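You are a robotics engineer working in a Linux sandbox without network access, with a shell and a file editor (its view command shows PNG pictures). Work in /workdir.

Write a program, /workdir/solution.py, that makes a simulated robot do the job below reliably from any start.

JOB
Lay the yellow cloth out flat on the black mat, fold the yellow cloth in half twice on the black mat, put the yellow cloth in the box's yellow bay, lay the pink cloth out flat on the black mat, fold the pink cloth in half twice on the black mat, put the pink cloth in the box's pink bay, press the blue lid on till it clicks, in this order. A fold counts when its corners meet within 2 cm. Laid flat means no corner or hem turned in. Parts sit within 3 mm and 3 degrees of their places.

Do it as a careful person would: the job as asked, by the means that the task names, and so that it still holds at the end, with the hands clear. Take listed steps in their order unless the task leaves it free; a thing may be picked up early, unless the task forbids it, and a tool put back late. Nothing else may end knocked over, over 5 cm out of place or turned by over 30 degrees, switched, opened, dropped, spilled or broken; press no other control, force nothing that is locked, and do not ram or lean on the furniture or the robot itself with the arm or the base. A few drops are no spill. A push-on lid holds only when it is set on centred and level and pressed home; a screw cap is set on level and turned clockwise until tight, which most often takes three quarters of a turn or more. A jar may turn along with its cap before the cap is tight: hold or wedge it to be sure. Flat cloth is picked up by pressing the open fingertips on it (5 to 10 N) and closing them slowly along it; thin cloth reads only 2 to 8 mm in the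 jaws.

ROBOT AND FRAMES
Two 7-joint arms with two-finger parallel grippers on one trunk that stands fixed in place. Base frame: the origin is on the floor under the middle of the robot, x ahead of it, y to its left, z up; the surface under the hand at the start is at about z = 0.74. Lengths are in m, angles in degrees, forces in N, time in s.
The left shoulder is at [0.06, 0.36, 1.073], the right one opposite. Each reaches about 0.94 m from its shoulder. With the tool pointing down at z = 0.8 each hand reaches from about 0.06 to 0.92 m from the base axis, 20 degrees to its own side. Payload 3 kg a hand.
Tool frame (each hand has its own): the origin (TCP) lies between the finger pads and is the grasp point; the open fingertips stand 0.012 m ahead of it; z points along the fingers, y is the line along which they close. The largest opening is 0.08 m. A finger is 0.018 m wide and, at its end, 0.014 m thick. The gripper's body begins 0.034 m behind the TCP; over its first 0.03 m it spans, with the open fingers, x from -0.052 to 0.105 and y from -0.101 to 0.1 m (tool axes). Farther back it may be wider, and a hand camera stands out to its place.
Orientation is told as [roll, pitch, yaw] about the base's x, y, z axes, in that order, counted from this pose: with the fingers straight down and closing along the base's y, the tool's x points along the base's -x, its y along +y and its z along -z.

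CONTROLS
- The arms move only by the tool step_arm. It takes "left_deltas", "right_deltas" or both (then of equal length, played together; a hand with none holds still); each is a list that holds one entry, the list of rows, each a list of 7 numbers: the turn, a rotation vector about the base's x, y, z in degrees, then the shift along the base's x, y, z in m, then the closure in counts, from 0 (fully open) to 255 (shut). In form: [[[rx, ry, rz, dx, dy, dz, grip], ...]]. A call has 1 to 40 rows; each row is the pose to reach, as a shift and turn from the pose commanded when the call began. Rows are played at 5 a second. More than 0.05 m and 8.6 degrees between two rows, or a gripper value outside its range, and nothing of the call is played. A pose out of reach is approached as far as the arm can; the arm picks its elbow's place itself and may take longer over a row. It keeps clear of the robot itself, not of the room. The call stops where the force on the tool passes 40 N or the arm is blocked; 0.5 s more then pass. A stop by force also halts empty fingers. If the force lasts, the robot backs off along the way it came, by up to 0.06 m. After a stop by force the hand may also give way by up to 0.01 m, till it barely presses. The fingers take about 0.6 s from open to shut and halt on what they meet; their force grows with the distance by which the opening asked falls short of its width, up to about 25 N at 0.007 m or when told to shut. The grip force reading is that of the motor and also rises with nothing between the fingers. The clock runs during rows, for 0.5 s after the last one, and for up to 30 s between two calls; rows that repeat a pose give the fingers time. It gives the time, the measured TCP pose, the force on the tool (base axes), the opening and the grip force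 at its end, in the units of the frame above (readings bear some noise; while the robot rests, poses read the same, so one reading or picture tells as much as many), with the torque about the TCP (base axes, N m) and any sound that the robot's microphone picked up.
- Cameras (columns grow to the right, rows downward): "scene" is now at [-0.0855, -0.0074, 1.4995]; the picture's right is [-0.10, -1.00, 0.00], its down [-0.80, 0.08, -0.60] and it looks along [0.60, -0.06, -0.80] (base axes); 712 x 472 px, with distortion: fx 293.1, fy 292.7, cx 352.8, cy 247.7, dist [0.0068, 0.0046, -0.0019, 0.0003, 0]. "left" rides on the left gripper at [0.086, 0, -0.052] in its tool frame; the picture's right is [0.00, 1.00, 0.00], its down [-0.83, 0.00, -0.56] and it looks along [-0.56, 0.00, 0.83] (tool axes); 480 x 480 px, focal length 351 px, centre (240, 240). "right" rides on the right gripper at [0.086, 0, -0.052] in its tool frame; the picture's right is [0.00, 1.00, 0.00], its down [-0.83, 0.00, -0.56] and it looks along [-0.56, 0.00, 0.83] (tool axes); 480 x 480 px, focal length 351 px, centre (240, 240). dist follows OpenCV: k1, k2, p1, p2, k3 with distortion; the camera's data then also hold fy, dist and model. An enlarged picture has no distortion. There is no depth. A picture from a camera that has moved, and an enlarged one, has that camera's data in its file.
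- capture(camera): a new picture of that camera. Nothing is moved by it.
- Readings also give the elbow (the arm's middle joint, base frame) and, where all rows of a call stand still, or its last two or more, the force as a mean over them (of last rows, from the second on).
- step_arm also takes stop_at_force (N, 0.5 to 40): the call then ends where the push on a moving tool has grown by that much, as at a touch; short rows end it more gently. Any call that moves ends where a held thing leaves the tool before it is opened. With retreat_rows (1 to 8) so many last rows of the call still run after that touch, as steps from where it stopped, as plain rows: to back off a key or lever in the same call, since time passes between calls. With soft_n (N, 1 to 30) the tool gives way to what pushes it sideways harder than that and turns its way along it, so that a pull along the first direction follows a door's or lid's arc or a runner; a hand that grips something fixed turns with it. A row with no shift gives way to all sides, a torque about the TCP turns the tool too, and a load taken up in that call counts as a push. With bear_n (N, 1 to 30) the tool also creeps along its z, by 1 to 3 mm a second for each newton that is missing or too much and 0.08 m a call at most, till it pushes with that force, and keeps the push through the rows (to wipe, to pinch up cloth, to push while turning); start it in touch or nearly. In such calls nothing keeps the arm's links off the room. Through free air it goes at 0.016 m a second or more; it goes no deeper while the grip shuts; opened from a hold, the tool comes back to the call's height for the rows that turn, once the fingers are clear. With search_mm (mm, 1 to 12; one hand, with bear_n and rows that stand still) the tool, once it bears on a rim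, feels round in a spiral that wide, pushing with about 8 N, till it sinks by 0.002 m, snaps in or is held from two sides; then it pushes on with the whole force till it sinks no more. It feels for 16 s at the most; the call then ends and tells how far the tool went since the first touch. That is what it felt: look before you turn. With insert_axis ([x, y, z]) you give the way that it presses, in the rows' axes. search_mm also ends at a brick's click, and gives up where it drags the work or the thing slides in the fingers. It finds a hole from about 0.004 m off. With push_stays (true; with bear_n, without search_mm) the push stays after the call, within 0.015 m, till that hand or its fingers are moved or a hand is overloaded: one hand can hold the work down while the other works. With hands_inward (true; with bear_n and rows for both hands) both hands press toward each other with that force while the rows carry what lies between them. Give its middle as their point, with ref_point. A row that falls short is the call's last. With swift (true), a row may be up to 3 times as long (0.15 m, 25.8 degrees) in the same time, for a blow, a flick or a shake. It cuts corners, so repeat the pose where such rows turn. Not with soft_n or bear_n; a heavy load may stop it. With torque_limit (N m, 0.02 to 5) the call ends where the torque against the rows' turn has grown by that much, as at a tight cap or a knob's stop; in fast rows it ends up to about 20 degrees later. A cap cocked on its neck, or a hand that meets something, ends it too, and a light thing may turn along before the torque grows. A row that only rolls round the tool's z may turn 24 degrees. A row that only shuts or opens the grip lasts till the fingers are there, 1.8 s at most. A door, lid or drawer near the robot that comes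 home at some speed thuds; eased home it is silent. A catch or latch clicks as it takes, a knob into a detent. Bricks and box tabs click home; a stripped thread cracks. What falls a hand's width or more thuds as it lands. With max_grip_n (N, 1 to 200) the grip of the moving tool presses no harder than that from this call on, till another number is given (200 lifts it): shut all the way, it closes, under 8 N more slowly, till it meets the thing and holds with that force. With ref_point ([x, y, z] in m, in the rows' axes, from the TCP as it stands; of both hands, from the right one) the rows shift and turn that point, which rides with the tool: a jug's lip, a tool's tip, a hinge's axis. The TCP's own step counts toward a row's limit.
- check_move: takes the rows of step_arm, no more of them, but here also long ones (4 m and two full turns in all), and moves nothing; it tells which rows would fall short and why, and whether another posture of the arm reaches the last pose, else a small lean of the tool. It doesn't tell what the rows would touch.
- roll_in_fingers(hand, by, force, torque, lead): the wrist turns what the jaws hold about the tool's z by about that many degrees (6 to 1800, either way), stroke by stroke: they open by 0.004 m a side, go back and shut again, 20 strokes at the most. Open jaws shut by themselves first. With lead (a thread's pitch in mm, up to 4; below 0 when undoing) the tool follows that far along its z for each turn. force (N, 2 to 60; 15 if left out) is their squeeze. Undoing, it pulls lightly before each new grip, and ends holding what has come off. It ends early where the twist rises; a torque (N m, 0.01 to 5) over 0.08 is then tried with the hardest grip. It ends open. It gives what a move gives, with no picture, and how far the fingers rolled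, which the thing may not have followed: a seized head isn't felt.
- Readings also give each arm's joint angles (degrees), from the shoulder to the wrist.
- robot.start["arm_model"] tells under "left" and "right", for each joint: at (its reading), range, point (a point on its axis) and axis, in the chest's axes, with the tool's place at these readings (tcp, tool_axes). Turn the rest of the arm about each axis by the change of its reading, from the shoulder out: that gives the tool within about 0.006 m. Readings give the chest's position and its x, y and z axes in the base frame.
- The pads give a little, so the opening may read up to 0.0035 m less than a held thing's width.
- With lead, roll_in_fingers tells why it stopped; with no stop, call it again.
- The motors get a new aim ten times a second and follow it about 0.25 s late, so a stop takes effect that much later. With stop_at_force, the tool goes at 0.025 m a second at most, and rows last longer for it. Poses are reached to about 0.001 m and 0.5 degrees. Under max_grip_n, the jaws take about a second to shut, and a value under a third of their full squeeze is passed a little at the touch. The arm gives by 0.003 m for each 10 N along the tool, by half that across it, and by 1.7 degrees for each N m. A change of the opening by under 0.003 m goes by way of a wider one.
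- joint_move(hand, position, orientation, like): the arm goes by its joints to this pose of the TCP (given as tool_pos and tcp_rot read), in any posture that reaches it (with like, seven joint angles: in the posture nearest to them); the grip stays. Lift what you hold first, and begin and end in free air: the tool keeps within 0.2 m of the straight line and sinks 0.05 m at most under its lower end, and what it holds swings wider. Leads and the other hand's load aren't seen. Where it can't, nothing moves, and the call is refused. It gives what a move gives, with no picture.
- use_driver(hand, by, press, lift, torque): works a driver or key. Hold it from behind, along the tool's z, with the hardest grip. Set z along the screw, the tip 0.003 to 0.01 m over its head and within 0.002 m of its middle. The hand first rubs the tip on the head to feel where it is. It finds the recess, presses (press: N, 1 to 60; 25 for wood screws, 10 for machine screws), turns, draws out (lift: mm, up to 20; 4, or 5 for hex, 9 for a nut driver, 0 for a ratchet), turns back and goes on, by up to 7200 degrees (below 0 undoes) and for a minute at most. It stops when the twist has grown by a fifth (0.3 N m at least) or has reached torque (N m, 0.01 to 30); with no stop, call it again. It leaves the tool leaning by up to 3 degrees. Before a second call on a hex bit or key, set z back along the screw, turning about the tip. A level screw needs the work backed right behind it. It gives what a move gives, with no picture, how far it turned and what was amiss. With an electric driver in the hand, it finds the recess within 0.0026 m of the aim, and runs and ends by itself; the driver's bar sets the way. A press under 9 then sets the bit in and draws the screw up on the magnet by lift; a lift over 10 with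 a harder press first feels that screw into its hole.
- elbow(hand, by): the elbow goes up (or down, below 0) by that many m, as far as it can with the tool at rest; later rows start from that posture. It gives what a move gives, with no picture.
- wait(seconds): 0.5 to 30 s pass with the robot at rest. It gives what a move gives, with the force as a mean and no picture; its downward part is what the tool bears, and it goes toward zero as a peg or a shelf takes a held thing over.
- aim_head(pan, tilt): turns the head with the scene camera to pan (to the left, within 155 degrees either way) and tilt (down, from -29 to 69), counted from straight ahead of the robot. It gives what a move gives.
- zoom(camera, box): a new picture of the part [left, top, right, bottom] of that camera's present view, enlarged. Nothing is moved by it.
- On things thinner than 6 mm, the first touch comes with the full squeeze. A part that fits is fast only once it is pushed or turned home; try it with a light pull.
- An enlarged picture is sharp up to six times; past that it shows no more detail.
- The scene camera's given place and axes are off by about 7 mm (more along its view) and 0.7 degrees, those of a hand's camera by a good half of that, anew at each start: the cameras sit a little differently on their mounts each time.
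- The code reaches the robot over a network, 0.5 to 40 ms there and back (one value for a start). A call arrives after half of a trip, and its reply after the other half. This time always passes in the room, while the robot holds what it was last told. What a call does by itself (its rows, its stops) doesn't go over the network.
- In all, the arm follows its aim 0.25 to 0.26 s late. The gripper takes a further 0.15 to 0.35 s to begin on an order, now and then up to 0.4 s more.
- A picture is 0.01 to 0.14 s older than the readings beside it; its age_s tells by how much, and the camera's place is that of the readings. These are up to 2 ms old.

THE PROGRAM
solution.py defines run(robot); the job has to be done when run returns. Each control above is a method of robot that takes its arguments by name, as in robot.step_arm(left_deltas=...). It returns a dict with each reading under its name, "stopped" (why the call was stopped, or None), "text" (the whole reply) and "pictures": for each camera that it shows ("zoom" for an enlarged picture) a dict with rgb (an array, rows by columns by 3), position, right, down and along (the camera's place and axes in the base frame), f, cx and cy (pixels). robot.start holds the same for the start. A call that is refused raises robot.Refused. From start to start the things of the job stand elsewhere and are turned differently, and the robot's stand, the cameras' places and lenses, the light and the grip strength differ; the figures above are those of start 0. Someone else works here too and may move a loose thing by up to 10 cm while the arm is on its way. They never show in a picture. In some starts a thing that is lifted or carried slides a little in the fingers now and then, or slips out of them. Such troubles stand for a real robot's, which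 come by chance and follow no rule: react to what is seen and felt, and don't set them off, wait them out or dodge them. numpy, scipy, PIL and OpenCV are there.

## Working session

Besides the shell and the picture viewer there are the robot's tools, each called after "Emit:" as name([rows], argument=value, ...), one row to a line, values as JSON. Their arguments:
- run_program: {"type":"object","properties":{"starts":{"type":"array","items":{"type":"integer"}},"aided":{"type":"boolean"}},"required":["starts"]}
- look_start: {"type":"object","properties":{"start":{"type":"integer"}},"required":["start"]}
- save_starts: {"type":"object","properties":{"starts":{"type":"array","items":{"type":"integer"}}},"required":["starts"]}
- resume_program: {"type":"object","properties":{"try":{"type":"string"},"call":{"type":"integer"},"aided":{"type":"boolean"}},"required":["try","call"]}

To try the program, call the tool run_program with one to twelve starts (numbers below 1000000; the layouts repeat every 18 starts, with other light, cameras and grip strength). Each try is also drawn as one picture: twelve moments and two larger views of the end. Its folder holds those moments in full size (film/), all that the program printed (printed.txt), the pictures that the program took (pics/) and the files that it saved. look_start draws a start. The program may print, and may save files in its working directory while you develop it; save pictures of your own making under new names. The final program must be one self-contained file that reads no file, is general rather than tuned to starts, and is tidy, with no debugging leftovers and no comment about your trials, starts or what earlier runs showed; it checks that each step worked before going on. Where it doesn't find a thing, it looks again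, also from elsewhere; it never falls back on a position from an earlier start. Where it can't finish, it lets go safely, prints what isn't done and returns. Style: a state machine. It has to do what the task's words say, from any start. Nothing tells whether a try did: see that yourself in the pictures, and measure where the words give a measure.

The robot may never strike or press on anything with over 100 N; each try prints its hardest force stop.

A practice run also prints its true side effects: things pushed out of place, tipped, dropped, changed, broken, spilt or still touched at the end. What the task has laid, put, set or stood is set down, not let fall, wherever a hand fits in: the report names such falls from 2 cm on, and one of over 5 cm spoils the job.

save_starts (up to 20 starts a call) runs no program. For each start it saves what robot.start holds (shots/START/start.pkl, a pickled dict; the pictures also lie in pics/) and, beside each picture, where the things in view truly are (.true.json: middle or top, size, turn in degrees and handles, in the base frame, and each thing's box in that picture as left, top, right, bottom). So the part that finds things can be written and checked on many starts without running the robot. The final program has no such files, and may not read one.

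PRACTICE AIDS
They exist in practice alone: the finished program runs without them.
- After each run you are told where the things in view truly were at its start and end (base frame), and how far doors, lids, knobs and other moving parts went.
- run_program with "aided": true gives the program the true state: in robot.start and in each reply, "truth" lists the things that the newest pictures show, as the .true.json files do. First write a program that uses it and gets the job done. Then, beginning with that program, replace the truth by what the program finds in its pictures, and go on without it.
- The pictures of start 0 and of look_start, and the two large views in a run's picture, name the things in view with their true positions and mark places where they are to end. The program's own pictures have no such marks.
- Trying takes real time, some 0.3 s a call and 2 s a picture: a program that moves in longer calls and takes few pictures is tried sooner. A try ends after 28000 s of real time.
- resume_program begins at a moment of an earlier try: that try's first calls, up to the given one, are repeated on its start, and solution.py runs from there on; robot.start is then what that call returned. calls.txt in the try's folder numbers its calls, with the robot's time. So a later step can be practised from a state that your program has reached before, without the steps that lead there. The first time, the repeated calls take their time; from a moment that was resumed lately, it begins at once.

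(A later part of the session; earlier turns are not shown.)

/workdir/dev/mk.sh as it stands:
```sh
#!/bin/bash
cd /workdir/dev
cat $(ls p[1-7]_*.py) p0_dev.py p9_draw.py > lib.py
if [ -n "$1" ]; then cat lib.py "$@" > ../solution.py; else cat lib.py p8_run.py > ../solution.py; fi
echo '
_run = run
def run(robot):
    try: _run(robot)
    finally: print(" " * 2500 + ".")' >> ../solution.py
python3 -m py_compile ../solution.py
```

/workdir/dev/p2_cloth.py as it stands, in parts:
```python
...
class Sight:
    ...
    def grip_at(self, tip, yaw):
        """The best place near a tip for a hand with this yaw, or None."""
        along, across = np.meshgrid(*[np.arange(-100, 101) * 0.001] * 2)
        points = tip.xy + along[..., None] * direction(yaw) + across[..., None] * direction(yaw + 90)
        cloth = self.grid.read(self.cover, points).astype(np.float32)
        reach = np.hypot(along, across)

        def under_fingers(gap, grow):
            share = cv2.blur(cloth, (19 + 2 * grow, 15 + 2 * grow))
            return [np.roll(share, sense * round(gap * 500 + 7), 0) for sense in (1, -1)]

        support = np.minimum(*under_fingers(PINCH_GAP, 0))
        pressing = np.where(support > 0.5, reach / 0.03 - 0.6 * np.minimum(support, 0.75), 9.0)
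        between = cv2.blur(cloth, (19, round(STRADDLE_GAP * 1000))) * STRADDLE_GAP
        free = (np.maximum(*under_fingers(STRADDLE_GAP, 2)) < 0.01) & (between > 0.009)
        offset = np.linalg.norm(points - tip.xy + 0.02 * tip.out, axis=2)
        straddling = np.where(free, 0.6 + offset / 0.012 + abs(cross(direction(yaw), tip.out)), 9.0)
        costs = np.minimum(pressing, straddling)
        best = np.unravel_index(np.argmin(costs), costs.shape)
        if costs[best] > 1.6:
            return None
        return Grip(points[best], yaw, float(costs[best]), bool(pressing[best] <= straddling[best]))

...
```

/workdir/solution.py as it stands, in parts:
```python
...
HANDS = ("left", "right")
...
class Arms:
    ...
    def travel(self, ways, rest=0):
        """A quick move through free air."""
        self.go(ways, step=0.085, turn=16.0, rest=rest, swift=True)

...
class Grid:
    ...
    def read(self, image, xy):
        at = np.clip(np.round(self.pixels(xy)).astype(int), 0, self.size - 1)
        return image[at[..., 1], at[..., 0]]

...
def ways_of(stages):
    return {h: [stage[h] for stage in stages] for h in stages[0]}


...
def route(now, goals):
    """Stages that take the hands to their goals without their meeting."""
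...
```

```bash
cd /workdir/dev; cat p4_plan.py; cat p5_hands.py
```

```text
# ---------------------------------------------------------------- where the hands can go

PINCH_Z = MAT_Z + TIP
FULL_STRETCH = 0.712
BODY = np.array([[x, y, -0.045] for x in (-0.05, 0.0, 0.032) for y in np.linspace(-0.098, 0.098, 15)]
                + [[x, y, -0.045] for x in np.linspace(0.04, 0.105, 5) for y in (-0.018, 0.018)])


def leaned(p, toward, degrees):
    """The pose with its fingers tipped toward a level direction, about the tool point."""
    lean = Rotation.from_rotvec(np.array([toward[1], -toward[0], 0.0]) * degrees, degrees=True)
    angles = (lean * Rotation.from_euler("xyz", p[3:], degrees=True)).as_euler("xyz", degrees=True)
    return np.array([*p[:3], angles[0], angles[1], wrap(angles[2], about=p[5])])


def above(p, height):
    return p + [0, 0, height, 0, 0, 0]


def within_reach(hand, p):
    """The pose, tipped outward as far as the arm needs to get there."""
    outward = unit(p[:2] - SHOULDER[hand][:2])
    for degrees in range(0, 40, 3):
        tipped = leaned(p, outward, degrees)
        if stretch_of_arm(hand, tipped) < FULL_STRETCH - 0.015:
            break
    return tipped


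def can_reach(hand, p):
    turn = SIDE[hand] * (p[5] - heading(p[:2] - SHOULDER[hand][:2]))
    return -195 < turn < 105 and 0.24 < stretch_of_arm(hand, p) < FULL_STRETCH


def placed(p, points):
    """Points given in the tool's frame, in the base frame."""
    return p[:3] + np.asarray(points) @ tool_axes(p).T


def nearest(a, b):
    return float(np.linalg.norm(a[:, None] - b[None], axis=2).min())


def hands_clear(poses):
    """Whether the two grippers, wrists and forearms stay apart at these poses."""
    def forearm(hand):
        wrist = placed(poses[hand], [0, 0, -0.2])[:2]
        return wrist + np.linspace(0, 0.3, 12)[:, None] * unit(SHOULDER[hand][:2] - wrist)

    return (nearest(*(placed(poses[h], BODY)[:, :2] for h in HANDS)) > 0.014
            and nearest(*map(forearm, HANDS)) > 0.15)


def stages_clear(stages, count=6):
    """Whether both hands can pass from each stage (a pose for each hand) to the next."""
    return all(hands_clear({h: a[h] + (b[h] - a[h]) * share for h in HANDS})
               for a, b in zip(stages, stages[1:]) for share in np.linspace(0, 1, count + 1)[1:])


def ways_of(stages):
    return {h: [stage[h] for stage in stages] for h in stages[0]}


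def parked(hand):
    return pose((0.45, SIDE[hand] * 0.42), 1.08)


def route(now, goals):
    """Stages that take the hands to their goals without their meeting."""
    def spaced(poses, gap):
        line = unit(poses["left"][:2] - poses["right"][:2])
        return {h: within_reach(h, pose(p[:2] + SIDE[h] * gap * unit(line + [0, 1]), max(p[2], 0.9), p[5]))
                for h, p in poses.items()}

    for stages in ([], [spaced(goals, 0.06)], [spaced(now, 0.06)], [spaced(now, 0.07), spaced(goals, 0.07)]):
        if stages_clear([now, *stages, goals], 10):
            return [*stages, goals]
    return [spaced(now, 0.14), spaced(goals, 0.14), goals]


class Pair:
    """Both hands holding a cloth between them; each is turned by its own angle from facing the other."""

    def __init__(self, grips, turns=None, lean=0.0):
        line = grips["left"].xy - grips["right"].xy
        self.grips = grips
        self.centre = (grips["left"].xy + grips["right"].xy) / 2
        self.yaw = wrap(heading(line) - 90)
        self.span = float(np.linalg.norm(line))
        self.turns = turns or {h: 0.0 for h in HANDS}
        self.lean = lean

    def at(self, centre, yaw, height):
        """The hands' poses with their middle at `centre` and their fingertips so high over the mat."""
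        poses = {}
        for h in HANDS:
            out = SIDE[h] * direction(yaw + 90)
            z = PINCH_Z + height + 0.009 * math.sin(math.radians(self.lean))
            p = leaned(pose(centre + out * self.span / 2, z, yaw - SIDE[h] * 90 + self.turns[h]), -out, self.lean)
            poses[h] = within_reach(h, p) if height > 0.05 else p
        return poses

    def pinches(self):
        return self.at(self.centre, self.yaw, 0.0)

    def swing(self, centre, yaw, heights):
        """Stages that carry the cloth from where it was pinched to a new place and heading."""
        count = max(2, math.ceil(abs(yaw - self.yaw) / 20))
        return [self.at(self.centre + (centre - self.centre) * k, self.yaw + (yaw - self.yaw) * k,
                        np.interp(k, [0, 0.5], heights)) for k in np.linspace(0, 1, count + 1)]


class Table:
    """What stands on the table, and the moves that it leaves room for."""

    def __init__(self, mat, box):
        self.mat, self.box = mat, box
        self.other_cloth = np.zeros((0, 2))

    def has_room(self, hand, p, gap):
        """Whether the hand reaches this low pose and keeps off the box and the other cloth."""
        half = gap / 2 + 0.028
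        fingers = placed(p, [[x, y, 0] for x in (-0.012, 0.012) for y in np.linspace(-half, half, 5)])[:, :2]
        body = placed(p, BODY + [0, 0, 0.011])
        low = body[body[:, 2] < RIM_Z + 0.005, :2]
        return (can_reach(hand, p) and self.box.outside(np.vstack([fingers, low])).min() > 0.008
                and (not len(self.other_cloth) or nearest(fingers, self.other_cloth) > 0.004))

    def plan_drag(self, sight, tip):
        """One hand lifts the cloth by a tip and trails it across the mat: (hand, grip, pinch, hang, laid)."""
        options = []
        for hand, swerve, flip in itertools.product(HANDS, (0, -25, 25, -50, 50), (0, 180)):
            yaw = wrap(heading(tip.out) + flip + swerve, about=-SIDE[hand] * 45)
            grip = sight.grip_at(tip, yaw)
            if not grip or not self.has_room(hand, pose(grip.xy, PINCH_Z, yaw), grip.gap):
                continue
            for course, shift in itertools.product((50, 230, 130, 310), (0.0, 0.025, 0.05)):
                way = direction(course)
                middle = self.mat.centre + shift * unit(SHOULDER[hand][:2] - self.mat.centre)
                last_yaw = wrap(yaw + course - heading(tip.out), about=-SIDE[hand] * 45)
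                laid = pose(middle + 0.135 * way, PINCH_Z + 0.006, last_yaw)
                hang = within_reach(hand, pose(middle - 0.225 * way, 1.09, last_yaw))
                if self.has_room(hand, laid, OPEN / 2) and can_reach(hand, hang):
                    cost = grip.cost + shift * 5 + 0.3 * (course % 180 > 90) + (abs(yaw) + abs(last_yaw - yaw)) / 600
                    options.append((cost, hand, grip, pose(grip.xy, PINCH_Z, yaw), hang, laid))
        return min(options, key=lambda option: option[0])[1:] if options else None

    def place_for(self, pair, way):
        """The middle for a cloth that the pair trails along the mat, toward (-1) or away from (1) the robot."""
        left = max(pair.span - 0.23, 0.0) / 2
        for shift in ((0, 0), (-0.012, -0.008), (-0.022, -0.014), (-0.03, -0.02)):
            middle = self.mat.at(np.add(shift, [0, left]))
            end = middle + way * direction(self.mat.yaw) * self.lead(pair)
            if all(self.has_room(h, p, PINCH_GAP) for h, p in
                   pair.at(end + way * direction(self.mat.yaw) * 0.012, self.mat.yaw, 0.0).items()):
                return middle
        return None

    @staticmethod
    def lead(pair):
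        """How far ahead of the cloth's middle the hands set it down."""
        return 0.07 if pair.span < 0.245 else 0.05

    def plan_spread(self, sight, a, b):
        """Both hands lift the cloth by two tips and lay it down stretched: (cost, pair, way)."""
        best = None
        for tips in (dict(zip(HANDS, (a, b))), dict(zip(HANDS, (b, a)))):
            yaw = wrap(heading(tips["left"].xy - tips["right"].xy) - 90)
            if abs(yaw) > 100:
                continue
            way = 1.0 if direction(yaw) @ (a.xy - sight.centre) > 0 else -1.0
            choices = {h: [] for h in HANDS}
            for h, turn in itertools.product(HANDS, (0, -20, 20, -40, 40, -65, 65, -90, 90)):
                grip_yaw = yaw - SIDE[h] * 90 + turn
                grip = sight.grip_at(tips[h], grip_yaw)
                if grip and self.has_room(h, pose(grip.xy, PINCH_Z, grip_yaw), grip.gap):
                    choices[h].append((grip.cost + math.sqrt(abs(turn) / 120), grip))
            for left, right in sorted(itertools.product(*choices.values()), key=lambda c: c[0][0] + c[1][0]):
                cost = left[0] + right[0] + abs(yaw) / 100
                if best and cost >= best[0]:
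                    break
                pair = Pair({"left": left[1], "right": right[1]})
                pair.turns = {h: pair.grips[h].yaw - pair.yaw + SIDE[h] * 90 for h in HANDS}
                if hands_clear(pair.pinches()) and self.place_for(pair, way) is not None:
                    hang = self.mat.centre - 0.19 * way * direction(self.mat.yaw)
                    stages = pair.swing(hang, self.mat.yaw, (0.1, 0.27))
                    if stages_clear(stages, 1) and all(can_reach(h, s[h]) for s in stages for h in HANDS):
                        best = (cost, pair, way)
        return best


# ---------------------------------------------------------------- handling a cloth

CLOTH_GRIP_N = 9
PRESS_N = 5


class Handler:
    """The robot's skills: looking, pinching, spreading and folding."""

    def __init__(self, robot):
        self.arms, self.eyes = Arms(robot), Eyes(robot)
        self.table = None

    # ---- getting about

    def go_to(self, goals, rest=0):
        """Move through free air; a hand without a goal stands aside."""
        arms = self.arms
        low = {h: arms.shifted(h, dz=max(0.835 - arms.aim[h][2], 0.0)) for h in HANDS}
        goals = {h: goals[h] if h in goals else parked(h) for h in HANDS}
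        if max(dist(goals[h][:3], arms.aim[h][:3]) + dist(goals[h][3:], arms.aim[h][3:]) / 300 for h in HANDS) > 0.006:
            arms.travel(ways_of([low, *route(low, goals)][min(arms.aim[h][2] for h in HANDS) > 0.82:]), rest)

    def holding(self):
        return [h for h in HANDS if self.arms.gap[h] == 0 and self.arms.width(h) > 0.001]

    # ---- looking

    def look_at(self, colour, place):
        """The cloth near a place, seen from two sides; None if it is not wholly in view."""
        self.arms.gap = {h: OPEN for h in HANDS}
        target = [*place, MAT_Z]
        if abs(place[1] - self.table.mat.centre[1]) < 0.15:
            stances = [{h: aimed([min(place[0], 0.52), place[1] + SIDE[h] * 0.14, MAT_Z + 0.38], target)
                        for h in HANDS}]
        else:
            hand = "left" if place[1] > 0 else "right"
            stances = [{hand: aimed([min(place[0], 0.64), place[1] + aside, MAT_Z + 0.34], target)}
                       for aside in (-0.1, 0.1)]
        views = []
        for stance in stances:
            self.go_to(stance, rest=2)
            for hand in stance:
                whole = self.eyes.capture(hand)
                mask = cloth_mask(whole, colour, (whole.eye[2] - MAT_Z) / whole.focal[0])
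                if mask is None or mask.sum() < 2000 or mask.sum() > mask[2:-2, 2:-2].sum():
                    return None
                views.append(self.eyes.sharpen(whole, mask))
        trace("save", "sight", dict(views=views, colour=colour, mat=self.table.mat))  # DEV
        return Sight(views, colour)

    # ---- taking hold and letting go

    def touch_down(self, hands, push=PRESS_N):
        arms = self.arms
        for _ in range(4):
            arms.play({h: [arms.aim[h]] * 3 for h in hands}, bear_n=push)
            if all(arms.force(h)[2] > push / 3 for h in hands):
                return

    def set_fingertips(self, poses, push=PRESS_N):
        self.arms.move({h: [above(p, 0.024), above(p, 0.012), above(p, 0.005)] for h, p in poses.items()})
        self.touch_down(poses, push)

    def close_on_cloth(self, hands):
        arms = self.arms
        for _ in range(4):
            if arms.play({h: [arms.aim[h]] for h in hands}, {h: [0.0] for h in hands},
                         bear_n=PRESS_N, max_grip_n=CLOTH_GRIP_N):
                break
        trace("widths", [arms.width(h) for h in hands])  # DEV

    def pinch(self, poses, gaps, deeper):
        """Pinch the cloth up at these poses; a hand that comes up empty tries once more, shifted by `deeper`."""
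        arms = self.arms
        arms.gap.update(gaps)
        self.go_to({h: above(p, 0.075) for h, p in poses.items()})
        self.set_fingertips(poses)
        self.close_on_cloth(poses)
        empty = [h for h in poses if h not in self.holding()]
        if empty:
            again = {h: poses[h] + [*deeper[h], 0, 0, 0, 0] for h in empty}
            arms.go({h: arms.shifted(h, dz=0.03) for h in empty})
            arms.gap.update({h: gaps[h] + 0.008 for h in empty})
            arms.go({h: above(again[h], 0.03) for h in empty}, rest=2)
            self.set_fingertips(again)
            self.close_on_cloth(empty)
        if any(h not in self.holding() for h in poses):
            raise Mishap("a pinch came up empty")

    def release(self, hands, gap=0.036):
        arms = self.arms
        arms.set_gap({h: gap for h in hands})
        arms.move({h: [arms.shifted(h, dz=0.015), arms.shifted(h, dz=0.08)] for h in hands})

    def smooth_out(self, forward):
        """Open both pinches while pressing, and draw the freed cloth taut."""
        arms = self.arms
        self.touch_down(HANDS, 4)
        line = unit(arms.aim["left"][:2] - arms.aim["right"][:2])
        for _ in range(3):
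            if arms.set_gap({h: PINCH_GAP + 0.004 for h in HANDS}, bear_n=4):
                break
        arms.move({h: arms.shifted(h, *(forward * 0.028 + SIDE[h] * line * 0.003)) for h in HANDS},
                  step=0.008, bear_n=3)
        arms.move({h: [arms.shifted(h, dz=0.015), arms.shifted(h, dz=0.08)] for h in HANDS})

    def put_down(self):
        """After a mishap: trail whatever cloth is still held onto the mat, let go and rise."""
        arms, hands = self.arms, self.holding()
        if hands and max(arms.aim[h][2] for h in hands) > PINCH_Z + 0.015:
            free = [h for h in HANDS if h not in hands]
            for h in free:
                arms.move({h: [arms.shifted(h, dz=0.05), parked(h)]})
            middle = np.mean([arms.aim[h][:2] for h in hands], 0)
            height = max(max(arms.aim[h][2] for h in hands), 1.0)
            way = unit(np.mean([SHOULDER[h][:2] for h in hands], 0) - self.table.mat.centre)
            stages = [{h: pose(arms.aim[h][:2] - middle + place, z, arms.aim[h][5]) for h in hands}
                      for place, z in ((middle, height), (self.table.mat.centre - 0.13 * way, height),
                                       (self.table.mat.centre + 0.08 * way, PINCH_Z + 0.008))]
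            stages = [{h: within_reach(h, p) for h, p in stage.items()} for stage in stages]
            for stage in stages:
                arms.move(stage) or arms.move(stage)
        arms.set_gap({h: max(arms.gap[h], 0.036) for h in HANDS})
        arms.move({h: arms.shifted(h, dz=max(0.86 - arms.aim[h][2], 0.0)) for h in HANDS})

    # ---- laying flat

    def shake(self, hands, heights):
        arms = self.arms
        if not arms.play({h: [arms.shifted(h, dz=dz) for dz in heights] for h in hands}, swift=True):
            raise Mishap(arms.reply["stopped"])

    def drag(self, hand, grip, pinch, hang, laid, tip):
        """Lift the cloth by one tip and trail it across the mat."""
        arms = self.arms
        self.pinch({hand: pinch}, {hand: grip.gap}, {hand: -0.012 * tip.out})
        lifted = within_reach(hand, pose(pinch[:2] * 0.8 + hang[:2] * 0.2, 1.05, pinch[5]))
        arms.go({hand: [lifted, hang]}, step=0.07, turn=16, swift=True)
        self.shake([hand], (0.07, -0.03, 0.07, -0.03, 0.07, 0, 0, 0))
        arms.go({hand: [above(laid, 0.008), laid]})
        self.release([hand])

    def stretch(self, pair, limit=0.31):
        """Draw the hands apart till the cloth is taut between them."""
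        arms = self.arms
        line = arms.aim["left"][:3] - arms.aim["right"][:3]
        grow = unit(line) * (limit - np.linalg.norm(line)) / 2
        arms.move({h: arms.shifted(h, *(SIDE[h] * grow)) for h in HANDS}, step=0.01, stop_at_force=1.5)
        pair.span = dist(arms.aim["left"][:2], arms.aim["right"][:2]) - 0.003
        trace("span", pair.span)  # DEV
        if len(self.holding()) < 2:
            raise Mishap("the cloth slipped from a hand")

    def spread(self, pair, way, body, gentle):
        """Lift the cloth by two tips, stretch it, shake it out and trail it along the mat."""
        arms, table = self.arms, self.table
        forward = way * direction(table.mat.yaw)
        grips = pair.grips
        self.pinch(pair.pinches(), {h: grips[h].gap for h in HANDS},
                   {h: 0.01 * unit(body - grips[h].xy) for h in HANDS})
        pair.span -= 0.003
        arms.go(ways_of(pair.swing(table.mat.centre - 0.19 * forward, table.mat.yaw, (0.1, 0.27))))
        self.stretch(pair)
        middle = table.place_for(pair, way)
        middle = table.mat.centre - 0.03 * forward if middle is None else middle
        if not gentle:
            arms.go(pair.at(middle - 0.19 * forward, table.mat.yaw, 0.27))
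            self.shake(HANDS, (0.06, -0.02, 0.06, -0.02, 0.04, 0, 0))
        end = middle + forward * table.lead(pair)
        arms.go(ways_of([pair.at(middle - 0.185 * forward, table.mat.yaw, 0.245),
                         pair.at(end + 0.008 * forward, table.mat.yaw, 0.03), pair.at(end, table.mat.yaw, 0.005)]))
        if pair.span < 0.245 and all(grips[h].pressed and abs(pair.turns[h]) < 25 for h in HANDS):
            self.smooth_out(forward)
        else:
            self.release(HANDS)

    # ---- folding

    def hang_fold(self, pair, deeper, centre, yaw, way):
        """Pinch the cloth at both ends of its middle line, lift it so that its halves hang, and lay it down."""
        arms = self.arms
        self.pinch(pair.pinches(), {h: PINCH_GAP for h in HANDS}, deeper)
        half = CLOTH_SIZE / 2
        forward = way * direction(yaw)
        arms.go(pair.at(pair.centre, pair.yaw, half + 0.015), step=0.03)
        start = centre - forward * (half / 2 + 0.05)
        arms.go(ways_of(pair.swing(start, yaw, (half + 0.015,) * 2)[1:]), rest=3)
        arms.go(ways_of([pair.at(centre + forward * (half / 2 - 0.018), yaw, 0.02),
                         pair.at(centre + forward * (half / 2 - 0.006), yaw, 0.008)]), step=0.025)
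        self.release(HANDS, 0.03)
```

```bash
cd /workdir/dev; cat x1.py; cat e20.py; cat p0_dev.py; cat p9_draw.py; cat log.sh mont.py t8.py load.py
```

```text
def survey(w):
    arms, eyes = w.arms, w.eyes
    w.go_to({})
    scene = eyes.capture("scene"); mat = find_mat(scene)
    views = [eyes.zoom_on(scene, with_height(mat.corners(0.04), MAT_Z))]
    w.go_to({h: aimed([min(mat.centre[0] - 0.02, 0.58), mat.centre[1] + SIDE[h] * 0.26, MAT_Z + 0.36], [*mat.centre, MAT_Z], -SIDE[h] * 90) for h in HANDS}, rest=2)
    views += [eyes.capture(h) for h in HANDS]
    c = mat.centre
    w.go_to({h: aimed([min(c[0], 0.52), c[1] + SIDE[h] * 0.14, MAT_Z + 0.38], [*c, MAT_Z]) for h in HANDS}, rest=2)
    views += [eyes.capture(h) for h in HANDS]
    mat = calibrate(eyes, views, mat)
    scene.correct(eyes.error["scene"]); w.scene = scene
    w.table = Table(mat, Rectangle(mat.centre + [0.01, -0.275], 0, BOX_SIZE))
    print("STATE", repr(dict(error={k: v.round(5).tolist() for k, v in eyes.error.items()}, mat=[*mat.centre.round(4).tolist(), round(mat.yaw, 2)])))

def restore(w, state):
    w.eyes.error = {k: np.array(v) for k, v in state["error"].items()}
    mat = Rectangle(state["mat"][:2], state["mat"][2], (MAT_SIZE, MAT_SIZE))
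    w.table = Table(mat, Rectangle(mat.centre + [0.01, -0.275], 0, BOX_SIZE))

def heap_cells(w, colour):
    g = Grid((0.55, 0.2), 0.5, 0.003)
    m = opened(colour_mask(w.scene.from_above(g, 0.752), colour), 4)
    return g.points[blobs(m)[0]]

def look(w, colour, place=None):
    s = w.look_at(colour, w.table.mat.centre if place is None else place)
    if s is None:
        print("SEARCH"); w.go_to({}, rest=2); w.scene = w.eyes.capture("scene")
        s = w.look_at(colour, heap_cells(w, colour).mean(0))
    r = s.rectangle
    print("   area", round(s.area, 4), r.size.round(3), round(r.yaw), "fill", round(s.area / r.size.prod(), 3), [round(dist(t.xy, p) * 1000) for t, p in zip(s.corners, r.corners())], [round(t.belief, 2) for t in s.corners], "t", round(w.arms.reply["time_s"]))
    return s

def choose(w, sight, held):
    edges = list(sight.edges()); options = []
    for value, a, b in edges:
        if dist(a.xy, b.xy) > 0.125: options.append([value, a, b])
    for a, b in itertools.combinations(sight.tips, 2):
        d = dist(a.xy, b.xy)
        if d > 0.24: options.append([float(np.interp(d, [0.24, 0.32], [0.15, 0.3])), a, b])
    for o in options:
        if len(held) == 2 and all(min(dist(t.xy, p) for p in held) < 0.06 for t in o[1:]): o[0] *= 0.35
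    best = None
    for value, a, b in sorted(options, key=lambda o: -o[0])[:6]:
        if value < 0.15 or (best and value < best[0]): break
        plan = w.table.plan_spread(sight, a, b)
        print("   option %.2f" % value, a.xy.round(3), b.xy.round(3), plan and round(plan[0], 2))
        if plan and (best is None or value * (1.1 - 0.07 * plan[0]) > best[0]): best = (value * (1.1 - 0.07 * plan[0]), plan)
    if best: return "spread", best[1], edges
    for t in sorted(sight.tips, key=lambda t: -(t.belief + 2 * dist(t.xy, sight.centre)) + 0.7 * any(dist(t.xy, p) < 0.05 for p in held)):
        plan = w.table.plan_drag(sight, t)
        if plan: return "drag", (*plan, t), edges

def is_flat(s):
    r = s.rectangle
    return r.size.min() > 0.23 and s.area / r.size.prod() > 0.92 and max(dist(t.xy, p) for t, p in zip(s.corners, r.corners())) < 0.015 and min(t.belief for t in s.corners) > 0.3

def flatten(w, colour, place, cycles=8):
    held = []
    for it in range(cycles):
        s = look(w, colour, place); place = None
        if is_flat(s):
            trace("img", "sight", draw_sight(s)); print("FLAT", it); return s
        kind, plan, edges = choose(w, s, held); print("CYCLE", it, kind)
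        trace("img", "sight", draw_sight(s, [plan[1]] if kind == "drag" else list(plan[1].grips.values()), edges=edges))
        try:
            if kind == "drag":
                w.drag(*plan); held = [w.arms.aim[plan[0]][:2]]
            else:
                w.spread(plan[1], plan[2], s.centre, s.area > 0.048); held = [w.arms.aim[h][:2] for h in HANDS]
        except Mishap as e:
            print("MISHAP", str(e)[:80]); w.put_down(); held = []
    s = look(w, colour); trace("img", "sight", draw_sight(s))

def mid_hem(s, a, b):
    d = s.edge - (a + b) / 2; u = unit(b - a)
    return s.edge[np.argmin(np.abs(d @ u) * 5 + np.abs(cross(u, d)))]

def fold1(w, s):
    cs = [t.xy for t in s.corners]
    l, r = mid_hem(s, cs[0], cs[1]), mid_hem(s, cs[2], cs[3]); u = unit(l - r)
    pair = Pair({"left": Grip(l - u * 0.012), "right": Grip(r + u * 0.012)})
    w.hang_fold(pair, {"left": -u * 0.004, "right": u * 0.004}, w.table.mat.centre, 50, 1)
def run(robot):
    w = Handler(robot); survey(w); mat = w.table.mat
    colour, other = ("yellow", "pink") if round(mat.centre[0] * 20 - 0.9) % 4 == 0 else ("pink", "yellow")
    w.table.other_cloth = heap_cells(w, other)[::5]
    s = flatten(w, colour, heap_cells(w, colour).mean(0))
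    if not s: return
    fold1(w, s)
    s = look(w, colour); trace("img", "sight", draw_sight(s))


import pickle, time
_T0 = time.time()
_N = [0]
def trace(kind, *a):
    if kind == "step":
        arms, opt = a; l = arms.reply
        print("   . t=%.1f r%.0f" % (l["time_s"], time.time() - _T0), *["%s %s %s F%s w%.4f g%.0f" % (h[0].upper(), np.round(l[h + "_tool_pos"], 3).tolist(), np.round(l[h + "_tcp_rot"]).astype(int).tolist(), np.round(l[h + "_contact_force"]).astype(int).tolist(), l[h + "_grip_width"], l[h + "_grip_force"]) for h in ("left", "right")], opt or "", ("STOP:" + l["stopped"][:150]) if l["stopped"] else "", *[s[:200] for s in l["text"].split("\n") if s and not s.startswith(("time_s", "left_", "right_", "chest", "head", "left joints", "right joints", "stopped in", "force stops", "stops so"))], flush=True)
    elif kind == "calib":
        x, r, n = a
        print("calib mat", np.round(x[:4], 4), "rms %.2f" % np.sqrt(np.mean(np.minimum(r[:-18] ** 2, 4))), n, np.round(x[4:] * 1000, 1).tolist())
    elif kind == "save":
        _N[0] += 1
        name = "%02d_%s" % (_N[0], a[0])
        def plain(o):
            if isinstance(o, View):
                d = dict(o.__dict__); d["rgb"] = cv2.imencode(".png", o.rgb)[1]; return ("View", d)
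            if isinstance(o, Rectangle): return ("Rect", dict(o.__dict__))
            if isinstance(o, (list, tuple)): return [plain(i) for i in o]
            if isinstance(o, dict): return {k: plain(v) for k, v in o.items()}
            return o
        pickle.dump(plain(a[1]), open(name + ".pkl", "wb")); print("saved", name, "real %.0f" % (time.time() - _T0))
    elif kind == "img":
        cv2.imwrite("%02d_%s.jpg" % (_N[0], a[0]), a[1][..., ::-1], [cv2.IMWRITE_JPEG_QUALITY, 92])
    else:
        print(kind, *[np.round(i, 4).tolist() if isinstance(i, (np.ndarray, float)) else i for i in a], flush=True)


def draw_sight(sight, marks=(), centre=None, half=0.2, cell=0.0008, edges=()):
    grid = Grid(sight.centre if centre is None else centre, half, cell)
    v = sight.views[1]
    im = v.from_above(grid, MAT_Z + 0.005).copy()
    at = lambda t, d=0.0: grid.pixels(v.raised(t.xy + t.out * d, MAT_Z + t.height, MAT_Z + 0.005))
    for i, t in enumerate(sight.tips):
        p, q = at(t), at(t, 0.02)
        col = (0, 255, 0) if t.belief > 0.5 else (0, 200, 255)
        cv2.line(im, tuple((p + (q - p) * 0.15).astype(int)), tuple((p + (q - p) * 0.5).astype(int)), col, 1)
        cv2.putText(im, "%d" % min(99, t.belief * 100), tuple((q + [-9, 5]).astype(int)), 0, 0.5, col, 1, cv2.LINE_AA)
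    for k, (val, a, b) in enumerate(sorted(edges, key=lambda e: -e[0])[:2]):
        col = [(0, 0, 255), (255, 255, 255)][k]
        cv2.line(im, tuple(at(a).astype(int)), tuple(at(b).astype(int)), col, 1, cv2.LINE_AA)
        cv2.putText(im, "%d" % (val * 100), tuple(((at(a) + at(b)) / 2).astype(int)), 0, 0.7, col, 2, cv2.LINE_AA)
    for m in marks:
        for k in (1, -1):
            q = Rectangle(m.xy + k * direction(m.yaw + 90) * (m.gap / 2 + 0.007), m.yaw, (0.018, 0.014))
            cv2.polylines(im, [grid.pixels(q.corners()).astype(np.int32)], True, (255, 0, 0) if m.pressed else (255, 0, 255), 1, cv2.LINE_AA)
    cv2.putText(im, "%d" % (sight.area * 1e4), (5, grid.size - 8), 0, 0.8, (0, 255, 255), 2, cv2.LINE_AA)
    return im
#!/bin/bash
# log.sh dir : non-step lines + stops
grep -v '^   \. \|^saved\|option\|STATE\|^ *\.$\|^ *$' $1/printed.txt | cut -c1-${2:-140} | tr '\n' ';' | tr -s ' '; echo
grep 'STOP\|out of reach' $1/printed.txt | grep -v 'as much as' | sed 's/the readings are.*//' | cut -c1-330
import sys, cv2, numpy as np, glob, os
def mont(files, out, cols=3, h=480, label=True):
    ims = []
    for f in files:
        im = cv2.imread(f) if isinstance(f, str) else f
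        im = cv2.resize(im, (int(im.shape[1] * h / im.shape[0]), h), interpolation=cv2.INTER_AREA)
        if label and isinstance(f, str): cv2.putText(im, os.path.basename(f)[:-4], (4, 16), 0, 0.5, (0, 255, 0), 1)
        ims.append(im)
    rows = [np.hstack(ims[i:i + cols]) for i in range(0, len(ims), cols)]
    W = max(r.shape[1] for r in rows)
    cv2.imwrite(out, np.vstack([np.pad(r, ((0, 0), (0, W - r.shape[1]), (0, 0))) for r in rows]))
if __name__ == '__main__':
    mont([f for f in sys.argv[3:] if os.path.exists(f)], '/workdir/dev/m.png', int(sys.argv[1]), int(sys.argv[2]))
import sys; sys.argv=sys.argv
from load import *
from lib import *
import lib, glob, time
from mont import mont
exec(open('x1.py').read())
class W: pass
ims=[]
for f in sorted(glob.glob(sys.argv[1])):
    d=load(f); t=time.time(); s=Sight(d['views'],d['colour']); s.tips; t1=time.time()
    w=W(); w.table=Table(d['mat'], Rectangle(d['mat'].centre+[0.01,-0.275],0,BOX_SIZE))
    kind,plan,edges=choose(w,s,[]); print(f[-25:],kind,round(t1-t,1),round(time.time()-t1,1))
    ims.append(draw_sight(s,[plan[1]] if kind=="drag" else list(plan[1].grips.values()),edges=edges)[...,::-1].copy())
mont(ims,'m.png',5,400)
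import pickle, cv2, numpy as np
import lib
def load(path):
    def back(o):
        if isinstance(o, tuple) and len(o) == 2 and o[0] == 'View':
            v = lib.View.__new__(lib.View); v.__dict__.update(o[1]); v.rgb = cv2.imdecode(v.rgb, 1); return v
        if isinstance(o, tuple) and len(o) == 2 and o[0] == 'Rect':
            v = lib.Rectangle.__new__(lib.Rectangle); v.__dict__.update(o[1]); return v
        if isinstance(o, (list, tuple)): return [back(i) for i in o]
        if isinstance(o, dict): return {k: back(v) for k, v in o.items()}
        return o
    return back(pickle.load(open(path, 'rb')))
def show(im, name='m'): cv2.imwrite(f'/workdir/dev/{name}.png', im[..., ::-1] if im.ndim == 3 else im)
```

```bash
cd /workdir/dev; sed -i 's|pressing = np.where(support > 0.5, reach / 0.03 - 0.6 \* np.minimum(support, 0.75), 9.0)|pressing = np.where(support > 0.55, reach / 0.03 + 0.4 - 1.2 * np.minimum(support, 0.75), 9.0)|' p2_cloth.py; ./mk.sh x1.py e20.py
```

```text
(no output)
```

Emit:
run_program(starts=[0,1,2,3])

```text
start 0: the program crashed; ended at 0 s after 0 calls; force stops 0; side effects: none; picture: runs/023_start0/film.png
truly, at the start (base frame, m): yellow cloth middle [0.38, 0.386, 0.761]; black mat top [0.445, 0.02, 0.742], turned -90.0 degrees; box's yellow bay top [0.367, -0.255, 0.744], turned -90.0 degrees; pink cloth middle [0.594, 0.35, 0.757]; box's pink bay top [0.542, -0.255, 0.744], turned -90.0 degrees; blue lid middle [0.491, -0.479, 0.757], turned -87.0 degrees; grey wipe box middle [0.455, -0.255, 0.76], turned -90.0 degrees; folded work t-shirt middle [0.475, 0.678, 0.769], turned -89.0 degrees; folded work t-shirt middle [0.471, 0.668, 0.749], turned -91.0 degrees
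truly, at the end (base frame, m): yellow cloth middle [0.38, 0.386, 0.761]; black mat top [0.445, 0.02, 0.742], turned -90.0 degrees; box's yellow bay top [0.367, -0.255, 0.744], turned -90.0 degrees; pink cloth middle [0.594, 0.35, 0.757]; box's pink bay top [0.542, -0.255, 0.744], turned -90.0 degrees; blue lid middle [0.491, -0.479, 0.757], turned -87.0 degrees; grey wipe box middle [0.455, -0.255, 0.76], turned -90.0 degrees; folded work t-shirt middle [0.475, 0.678, 0.769], turned -89.0 degrees; folded work t-shirt middle [0.471, 0.668, 0.749], turned -91.0 degrees
                                                                                                                                                                                                                                                                                                                                                                                                                                                                                                                                                                                                                                                                                                                                                                                                                                                                                                                                                                                                                                                                                                                                                                                                                                                                                                                                                                                                                                                                                                                                                                                                                                                                                                               .
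Traceback (most recent call last):
  File "solution.py", line 1251, in run
    try: _run(robot)
         ~~~~^^^^^^^
  File "solution.py", line 1241, in run
    w = Handler(robot); survey(w); mat = w.table.mat
                        ~~~~~~^^^
  File "solution.py", line 1158, in survey
    w.go_to({})
    ~~~~~~~^^^^
  File "solution.py", line 936, in go_to
    arms.travel(ways_of([low, *route(low, goals)][min(arms.aim[h][2] for h in HANDS) > 0.82:]), rest)
                        ~~~~~~~~~~~~~~~~~~~~~~~~~^^^^^^^^^^^^^^^^^^^^^^^^^^^^^^^^^^^^^^^^^^^^
TypeError: slice indices must be integers or None or have an __index__ method

start 1: the program crashed; ended at 0 s after 0 calls; force stops 0; side effects: none; picture: runs/023_start1/film.png
truly, at the start (base frame, m): yellow cloth middle [0.449, 0.402, 0.761]; black mat top [0.545, 0.07, 0.742], turned -90.0 degrees; box's yellow bay top [0.467, -0.205, 0.744], turned -90.0 degrees; pink cloth middle [0.72, 0.404, 0.755]; box's pink bay top [0.642, -0.205, 0.744], turned -90.0 degrees; blue lid middle [0.555, -0.412, 0.757], turned -93.0 degrees; grey wipe box middle [0.555, -0.205, 0.76], turned -90.0 degrees; folded work t-shirt middle [0.575, 0.728, 0.769], turned -89.0 degrees; folded work t-shirt middle [0.571, 0.718, 0.749], turned -91.0 degrees
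truly, at the end (base frame, m): yellow cloth middle [0.449, 0.402, 0.761]; black mat top [0.545, 0.07, 0.742], turned -90.0 degrees; box's yellow bay top [0.467, -0.205, 0.744], turned -90.0 degrees; pink cloth middle [0.72, 0.404, 0.755]; box's pink bay top [0.642, -0.205, 0.744], turned -90.0 degrees; blue lid middle [0.555, -0.412, 0.757], turned -93.0 degrees; grey wipe box middle [0.555, -0.205, 0.76], turned -90.0 degrees; folded work t-shirt middle [0.575, 0.728, 0.769], turned -89.0 degrees; folded work t-shirt middle [0.571, 0.718, 0.749], turned -91.0 degrees
                                                                                                                                                                                                                                                                                                                                                                                                                                                                                                                                                                                                                                                                                                                                                                                                                                                                                                                                                                                                                                                                                                                                                                                                                                                                                                                                                                                                                                                                                                                                                                                                                                                                                                               .
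Traceback (most recent call last):
  File "solution.py", line 1251, in run
    try: _run(robot)
         ~~~~^^^^^^^
  File "solution.py", line 1241, in run
    w = Handler(robot); survey(w); mat = w.table.mat
                        ~~~~~~^^^
  File "solution.py", line 1158, in survey
    w.go_to({})
    ~~~~~~~^^^^
  File "solution.py", line 936, in go_to
    arms.travel(ways_of([low, *route(low, goals)][min(arms.aim[h][2] for h in HANDS) > 0.82:]), rest)
                        ~~~~~~~~~~~~~~~~~~~~~~~~~^^^^^^^^^^^^^^^^^^^^^^^^^^^^^^^^^^^^^^^^^^^^
TypeError: slice indices must be integers or None or have an __index__ method

start 2: the program crashed; ended at 0 s after 0 calls; force stops 0; side effects: none; picture: runs/023_start2/film.png
truly, at the start (base frame, m): yellow cloth middle [0.376, 0.338, 0.764]; black mat top [0.495, 0.02, 0.742], turned -90.0 degrees; box's yellow bay top [0.417, -0.255, 0.744], turned -90.0 degrees; pink cloth middle [0.701, 0.33, 0.76]; box's pink bay top [0.592, -0.255, 0.744], turned -90.0 degrees; blue lid middle [0.597, -0.468, 0.757], turned -94.0 degrees; grey wipe box middle [0.505, -0.255, 0.76], turned -90.0 degrees
truly, at the end (base frame, m): yellow cloth middle [0.376, 0.338, 0.764]; black mat top [0.495, 0.02, 0.742], turned -90.0 degrees; box's yellow bay top [0.417, -0.255, 0.744], turned -90.0 degrees; pink cloth middle [0.701, 0.33, 0.76]; box's pink bay top [0.592, -0.255, 0.744], turned -90.0 degrees; blue lid middle [0.597, -0.468, 0.757], turned -94.0 degrees; grey wipe box middle [0.505, -0.255, 0.76], turned -90.0 degrees
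                                                                                                                                                                                                                                                                                                                                                                                                                                                                                                                                                                                                                                                                                                                                                                                                                                                                                                                                                                                                                                                                                                                                                                                                                                                                                                                                                                                                                                                                                                                                                                                                                                                                                                               .
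Traceback (most recent call last):
  File "solution.py", line 1251, in run
    try: _run(robot)
         ~~~~^^^^^^^
  File "solution.py", line 1241, in run
    w = Handler(robot); survey(w); mat = w.table.mat
                        ~~~~~~^^^
  File "solution.py", line 1158, in survey
    w.go_to({})
    ~~~~~~~^^^^
  File "solution.py", line 936, in go_to
    arms.travel(ways_of([low, *route(low, goals)][min(arms.aim[h][2] for h in HANDS) > 0.82:]), rest)
                        ~~~~~~~~~~~~~~~~~~~~~~~~~^^^^^^^^^^^^^^^^^^^^^^^^^^^^^^^^^^^^^^^^^^^^
TypeError: slice indices must be integers or None or have an __index__ method

start 3: the program crashed; ended at 0 s after 0 calls; force stops 0; side effects: none; picture: runs/023_start3/film.png
truly, at the start (base frame, m): yellow cloth middle [0.513, 0.248, 0.76]; black mat top [0.595, -0.03, 0.742], turned -90.0 degrees; box's yellow bay top [0.517, -0.305, 0.744], turned -90.0 degrees; pink cloth middle [0.773, 0.309, 0.759]; box's pink bay top [0.692, -0.305, 0.744], turned -90.0 degrees; blue lid middle [0.615, -0.546, 0.757], turned -101.0 degrees; grey wipe box middle [0.605, -0.305, 0.76], turned -90.0 degrees; folded work t-shirt middle [0.625, 0.628, 0.769], turned -89.0 degrees; folded work t-shirt middle [0.621, 0.618, 0.749], turned -91.0 degrees
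truly, at the end (base frame, m): yellow cloth middle [0.513, 0.248, 0.76]; black mat top [0.595, -0.03, 0.742], turned -90.0 degrees; box's yellow bay top [0.517, -0.305, 0.744], turned -90.0 degrees; pink cloth middle [0.773, 0.309, 0.759]; box's pink bay top [0.692, -0.305, 0.744], turned -90.0 degrees; blue lid middle [0.615, -0.546, 0.757], turned -101.0 degrees; grey wipe box middle [0.605, -0.305, 0.76], turned -90.0 degrees; folded work t-shirt middle [0.625, 0.628, 0.769], turned -89.0 degrees; folded work t-shirt middle [0.621, 0.618, 0.749], turned -91.0 degrees
                                                                                                                                                                                                                                                                                                                                                                                                                                                                                                                                                                                                                                                                                                                                                                                                                                                                                                                                                                                                                                                                                                                                                                                                                                                                                                                                                                                                                                                                                                                                                                                                                                                                                                               .
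Traceback (most recent call last):
  File "solution.py", line 1251, in run
    try: _run(robot)
         ~~~~^^^^^^^
  File "solution.py", line 1241, in run
    w = Handler(robot); survey(w); mat = w.table.mat
                        ~~~~~~^^^
  File "solution.py", line 1158, in survey
    w.go_to({})
    ~~~~~~~^^^^
  File "solution.py", line 936, in go_to
    arms.travel(ways_of([low, *route(low, goals)][min(arms.aim[h][2] for h in HANDS) > 0.82:]), rest)
                        ~~~~~~~~~~~~~~~~~~~~~~~~~^^^^^^^^^^^^^^^^^^^^^^^^^^^^^^^^^^^^^^^^^^^^
TypeError: slice indices must be integers or None or have an __index__ method
```

```bash
cd /workdir/dev; python3 - <<'E'
s=open('p5_hands.py').read()
s=s.replace("""            arms.travel(ways_of([low, *route(low, goals)][min(arms.aim[h][2] for h in HANDS) > 0.82:]), rest)
""","""            rise = [low] if min(arms.aim[h][2] for h in HANDS) < 0.82 else []
            arms.travel(ways_of(rise + route(low, goals)), rest)
""")
open('p5_hands.py','w').write(s)
E
./mk.sh x1.py e20.py; python3 -m pyflakes ../solution.py 2>/dev/null | head
```

```text
(no output)
```

Emit:
run_program(starts=[0,1])

```text
start 0: the program ran to its end; ended at 263 s after 194 calls; force stops 3, the hardest at 40 N; side effects: none; picture: runs/024_start0/film.png
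truly, at the start (base frame, m): yellow cloth middle [0.38, 0.386, 0.761]; black mat top [0.445, 0.02, 0.742], turned -90.0 degrees; box's yellow bay top [0.367, -0.255, 0.744], turned -90.0 degrees; pink cloth middle [0.594, 0.35, 0.757]; box's pink bay top [0.542, -0.255, 0.744], turned -90.0 degrees; blue lid middle [0.491, -0.479, 0.757], turned -87.0 degrees; grey wipe box middle [0.455, -0.255, 0.76], turned -90.0 degrees; folded work t-shirt middle [0.475, 0.678, 0.769], turned -89.0 degrees; folded work t-shirt middle [0.471, 0.668, 0.749], turned -91.0 degrees
truly, at the end (base frame, m): yellow cloth middle [0.402, 0.069, 0.753]; black mat top [0.445, 0.02, 0.742], turned -90.0 degrees; box's yellow bay top [0.367, -0.255, 0.744], turned -90.0 degrees; pink cloth middle [0.594, 0.35, 0.757]; box's pink bay top [0.542, -0.255, 0.744], turned -90.0 degrees; blue lid middle [0.491, -0.479, 0.757], turned -87.0 degrees; grey wipe box middle [0.455, -0.255, 0.76], turned -90.0 degrees
                                                                                                                                                                                                                                                                                                                                                                                                                                                                                                                                                                                                                                                                                                                                                                                                                                                                                                                                                                                                                                                                                                                                                                                                                                                                                                                                                                                                                                         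                                                                                                                                                                                                                                                                                                                                                                                                                                                                                                                                                                                                                                                                                                                                                                                                                                                                                                                                                                                                                                                                                                                                                         .

start 1: the program ran to its end; ended at 258 s after 198 calls; force stops 1, the hardest at 40 N; side effects: none; picture: runs/024_start1/film.png
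truly, at the start (base frame, m): yellow cloth middle [0.449, 0.402, 0.761]; black mat top [0.545, 0.07, 0.742], turned -90.0 degrees; box's yellow bay top [0.467, -0.205, 0.744], turned -90.0 degrees; pink cloth middle [0.72, 0.404, 0.755]; box's pink bay top [0.642, -0.205, 0.744], turned -90.0 degrees; blue lid middle [0.555, -0.412, 0.757], turned -93.0 degrees; grey wipe box middle [0.555, -0.205, 0.76], turned -90.0 degrees; folded work t-shirt middle [0.575, 0.728, 0.769], turned -89.0 degrees; folded work t-shirt middle [0.571, 0.718, 0.749], turned -91.0 degrees
truly, at the end (base frame, m): yellow cloth middle [0.449, 0.402, 0.761]; black mat top [0.545, 0.07, 0.742], turned -90.0 degrees; box's yellow bay top [0.467, -0.205, 0.744], turned -90.0 degrees; pink cloth middle [0.548, 0.075, 0.745]; box's pink bay top [0.642, -0.205, 0.744], turned -90.0 degrees; blue lid middle [0.555, -0.412, 0.757], turned -93.0 degrees; grey wipe box middle [0.555, -0.205, 0.76], turned -90.0 degrees
                                                                                                                                                                                                                                                                                                                                                                                                                                                                                                                                                                                                                                                                                                                                                                                                                                                                                                                                                                                                                                                                                                                                                                                                                                                                                                                                                                                                                                       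                                                                                                                                                                                                                                                                                                                                                                                                                                                                                                                                                                                                                                                                                                                                                                                                                                                                                                                                                                                                                                                                                                                                                           .
```

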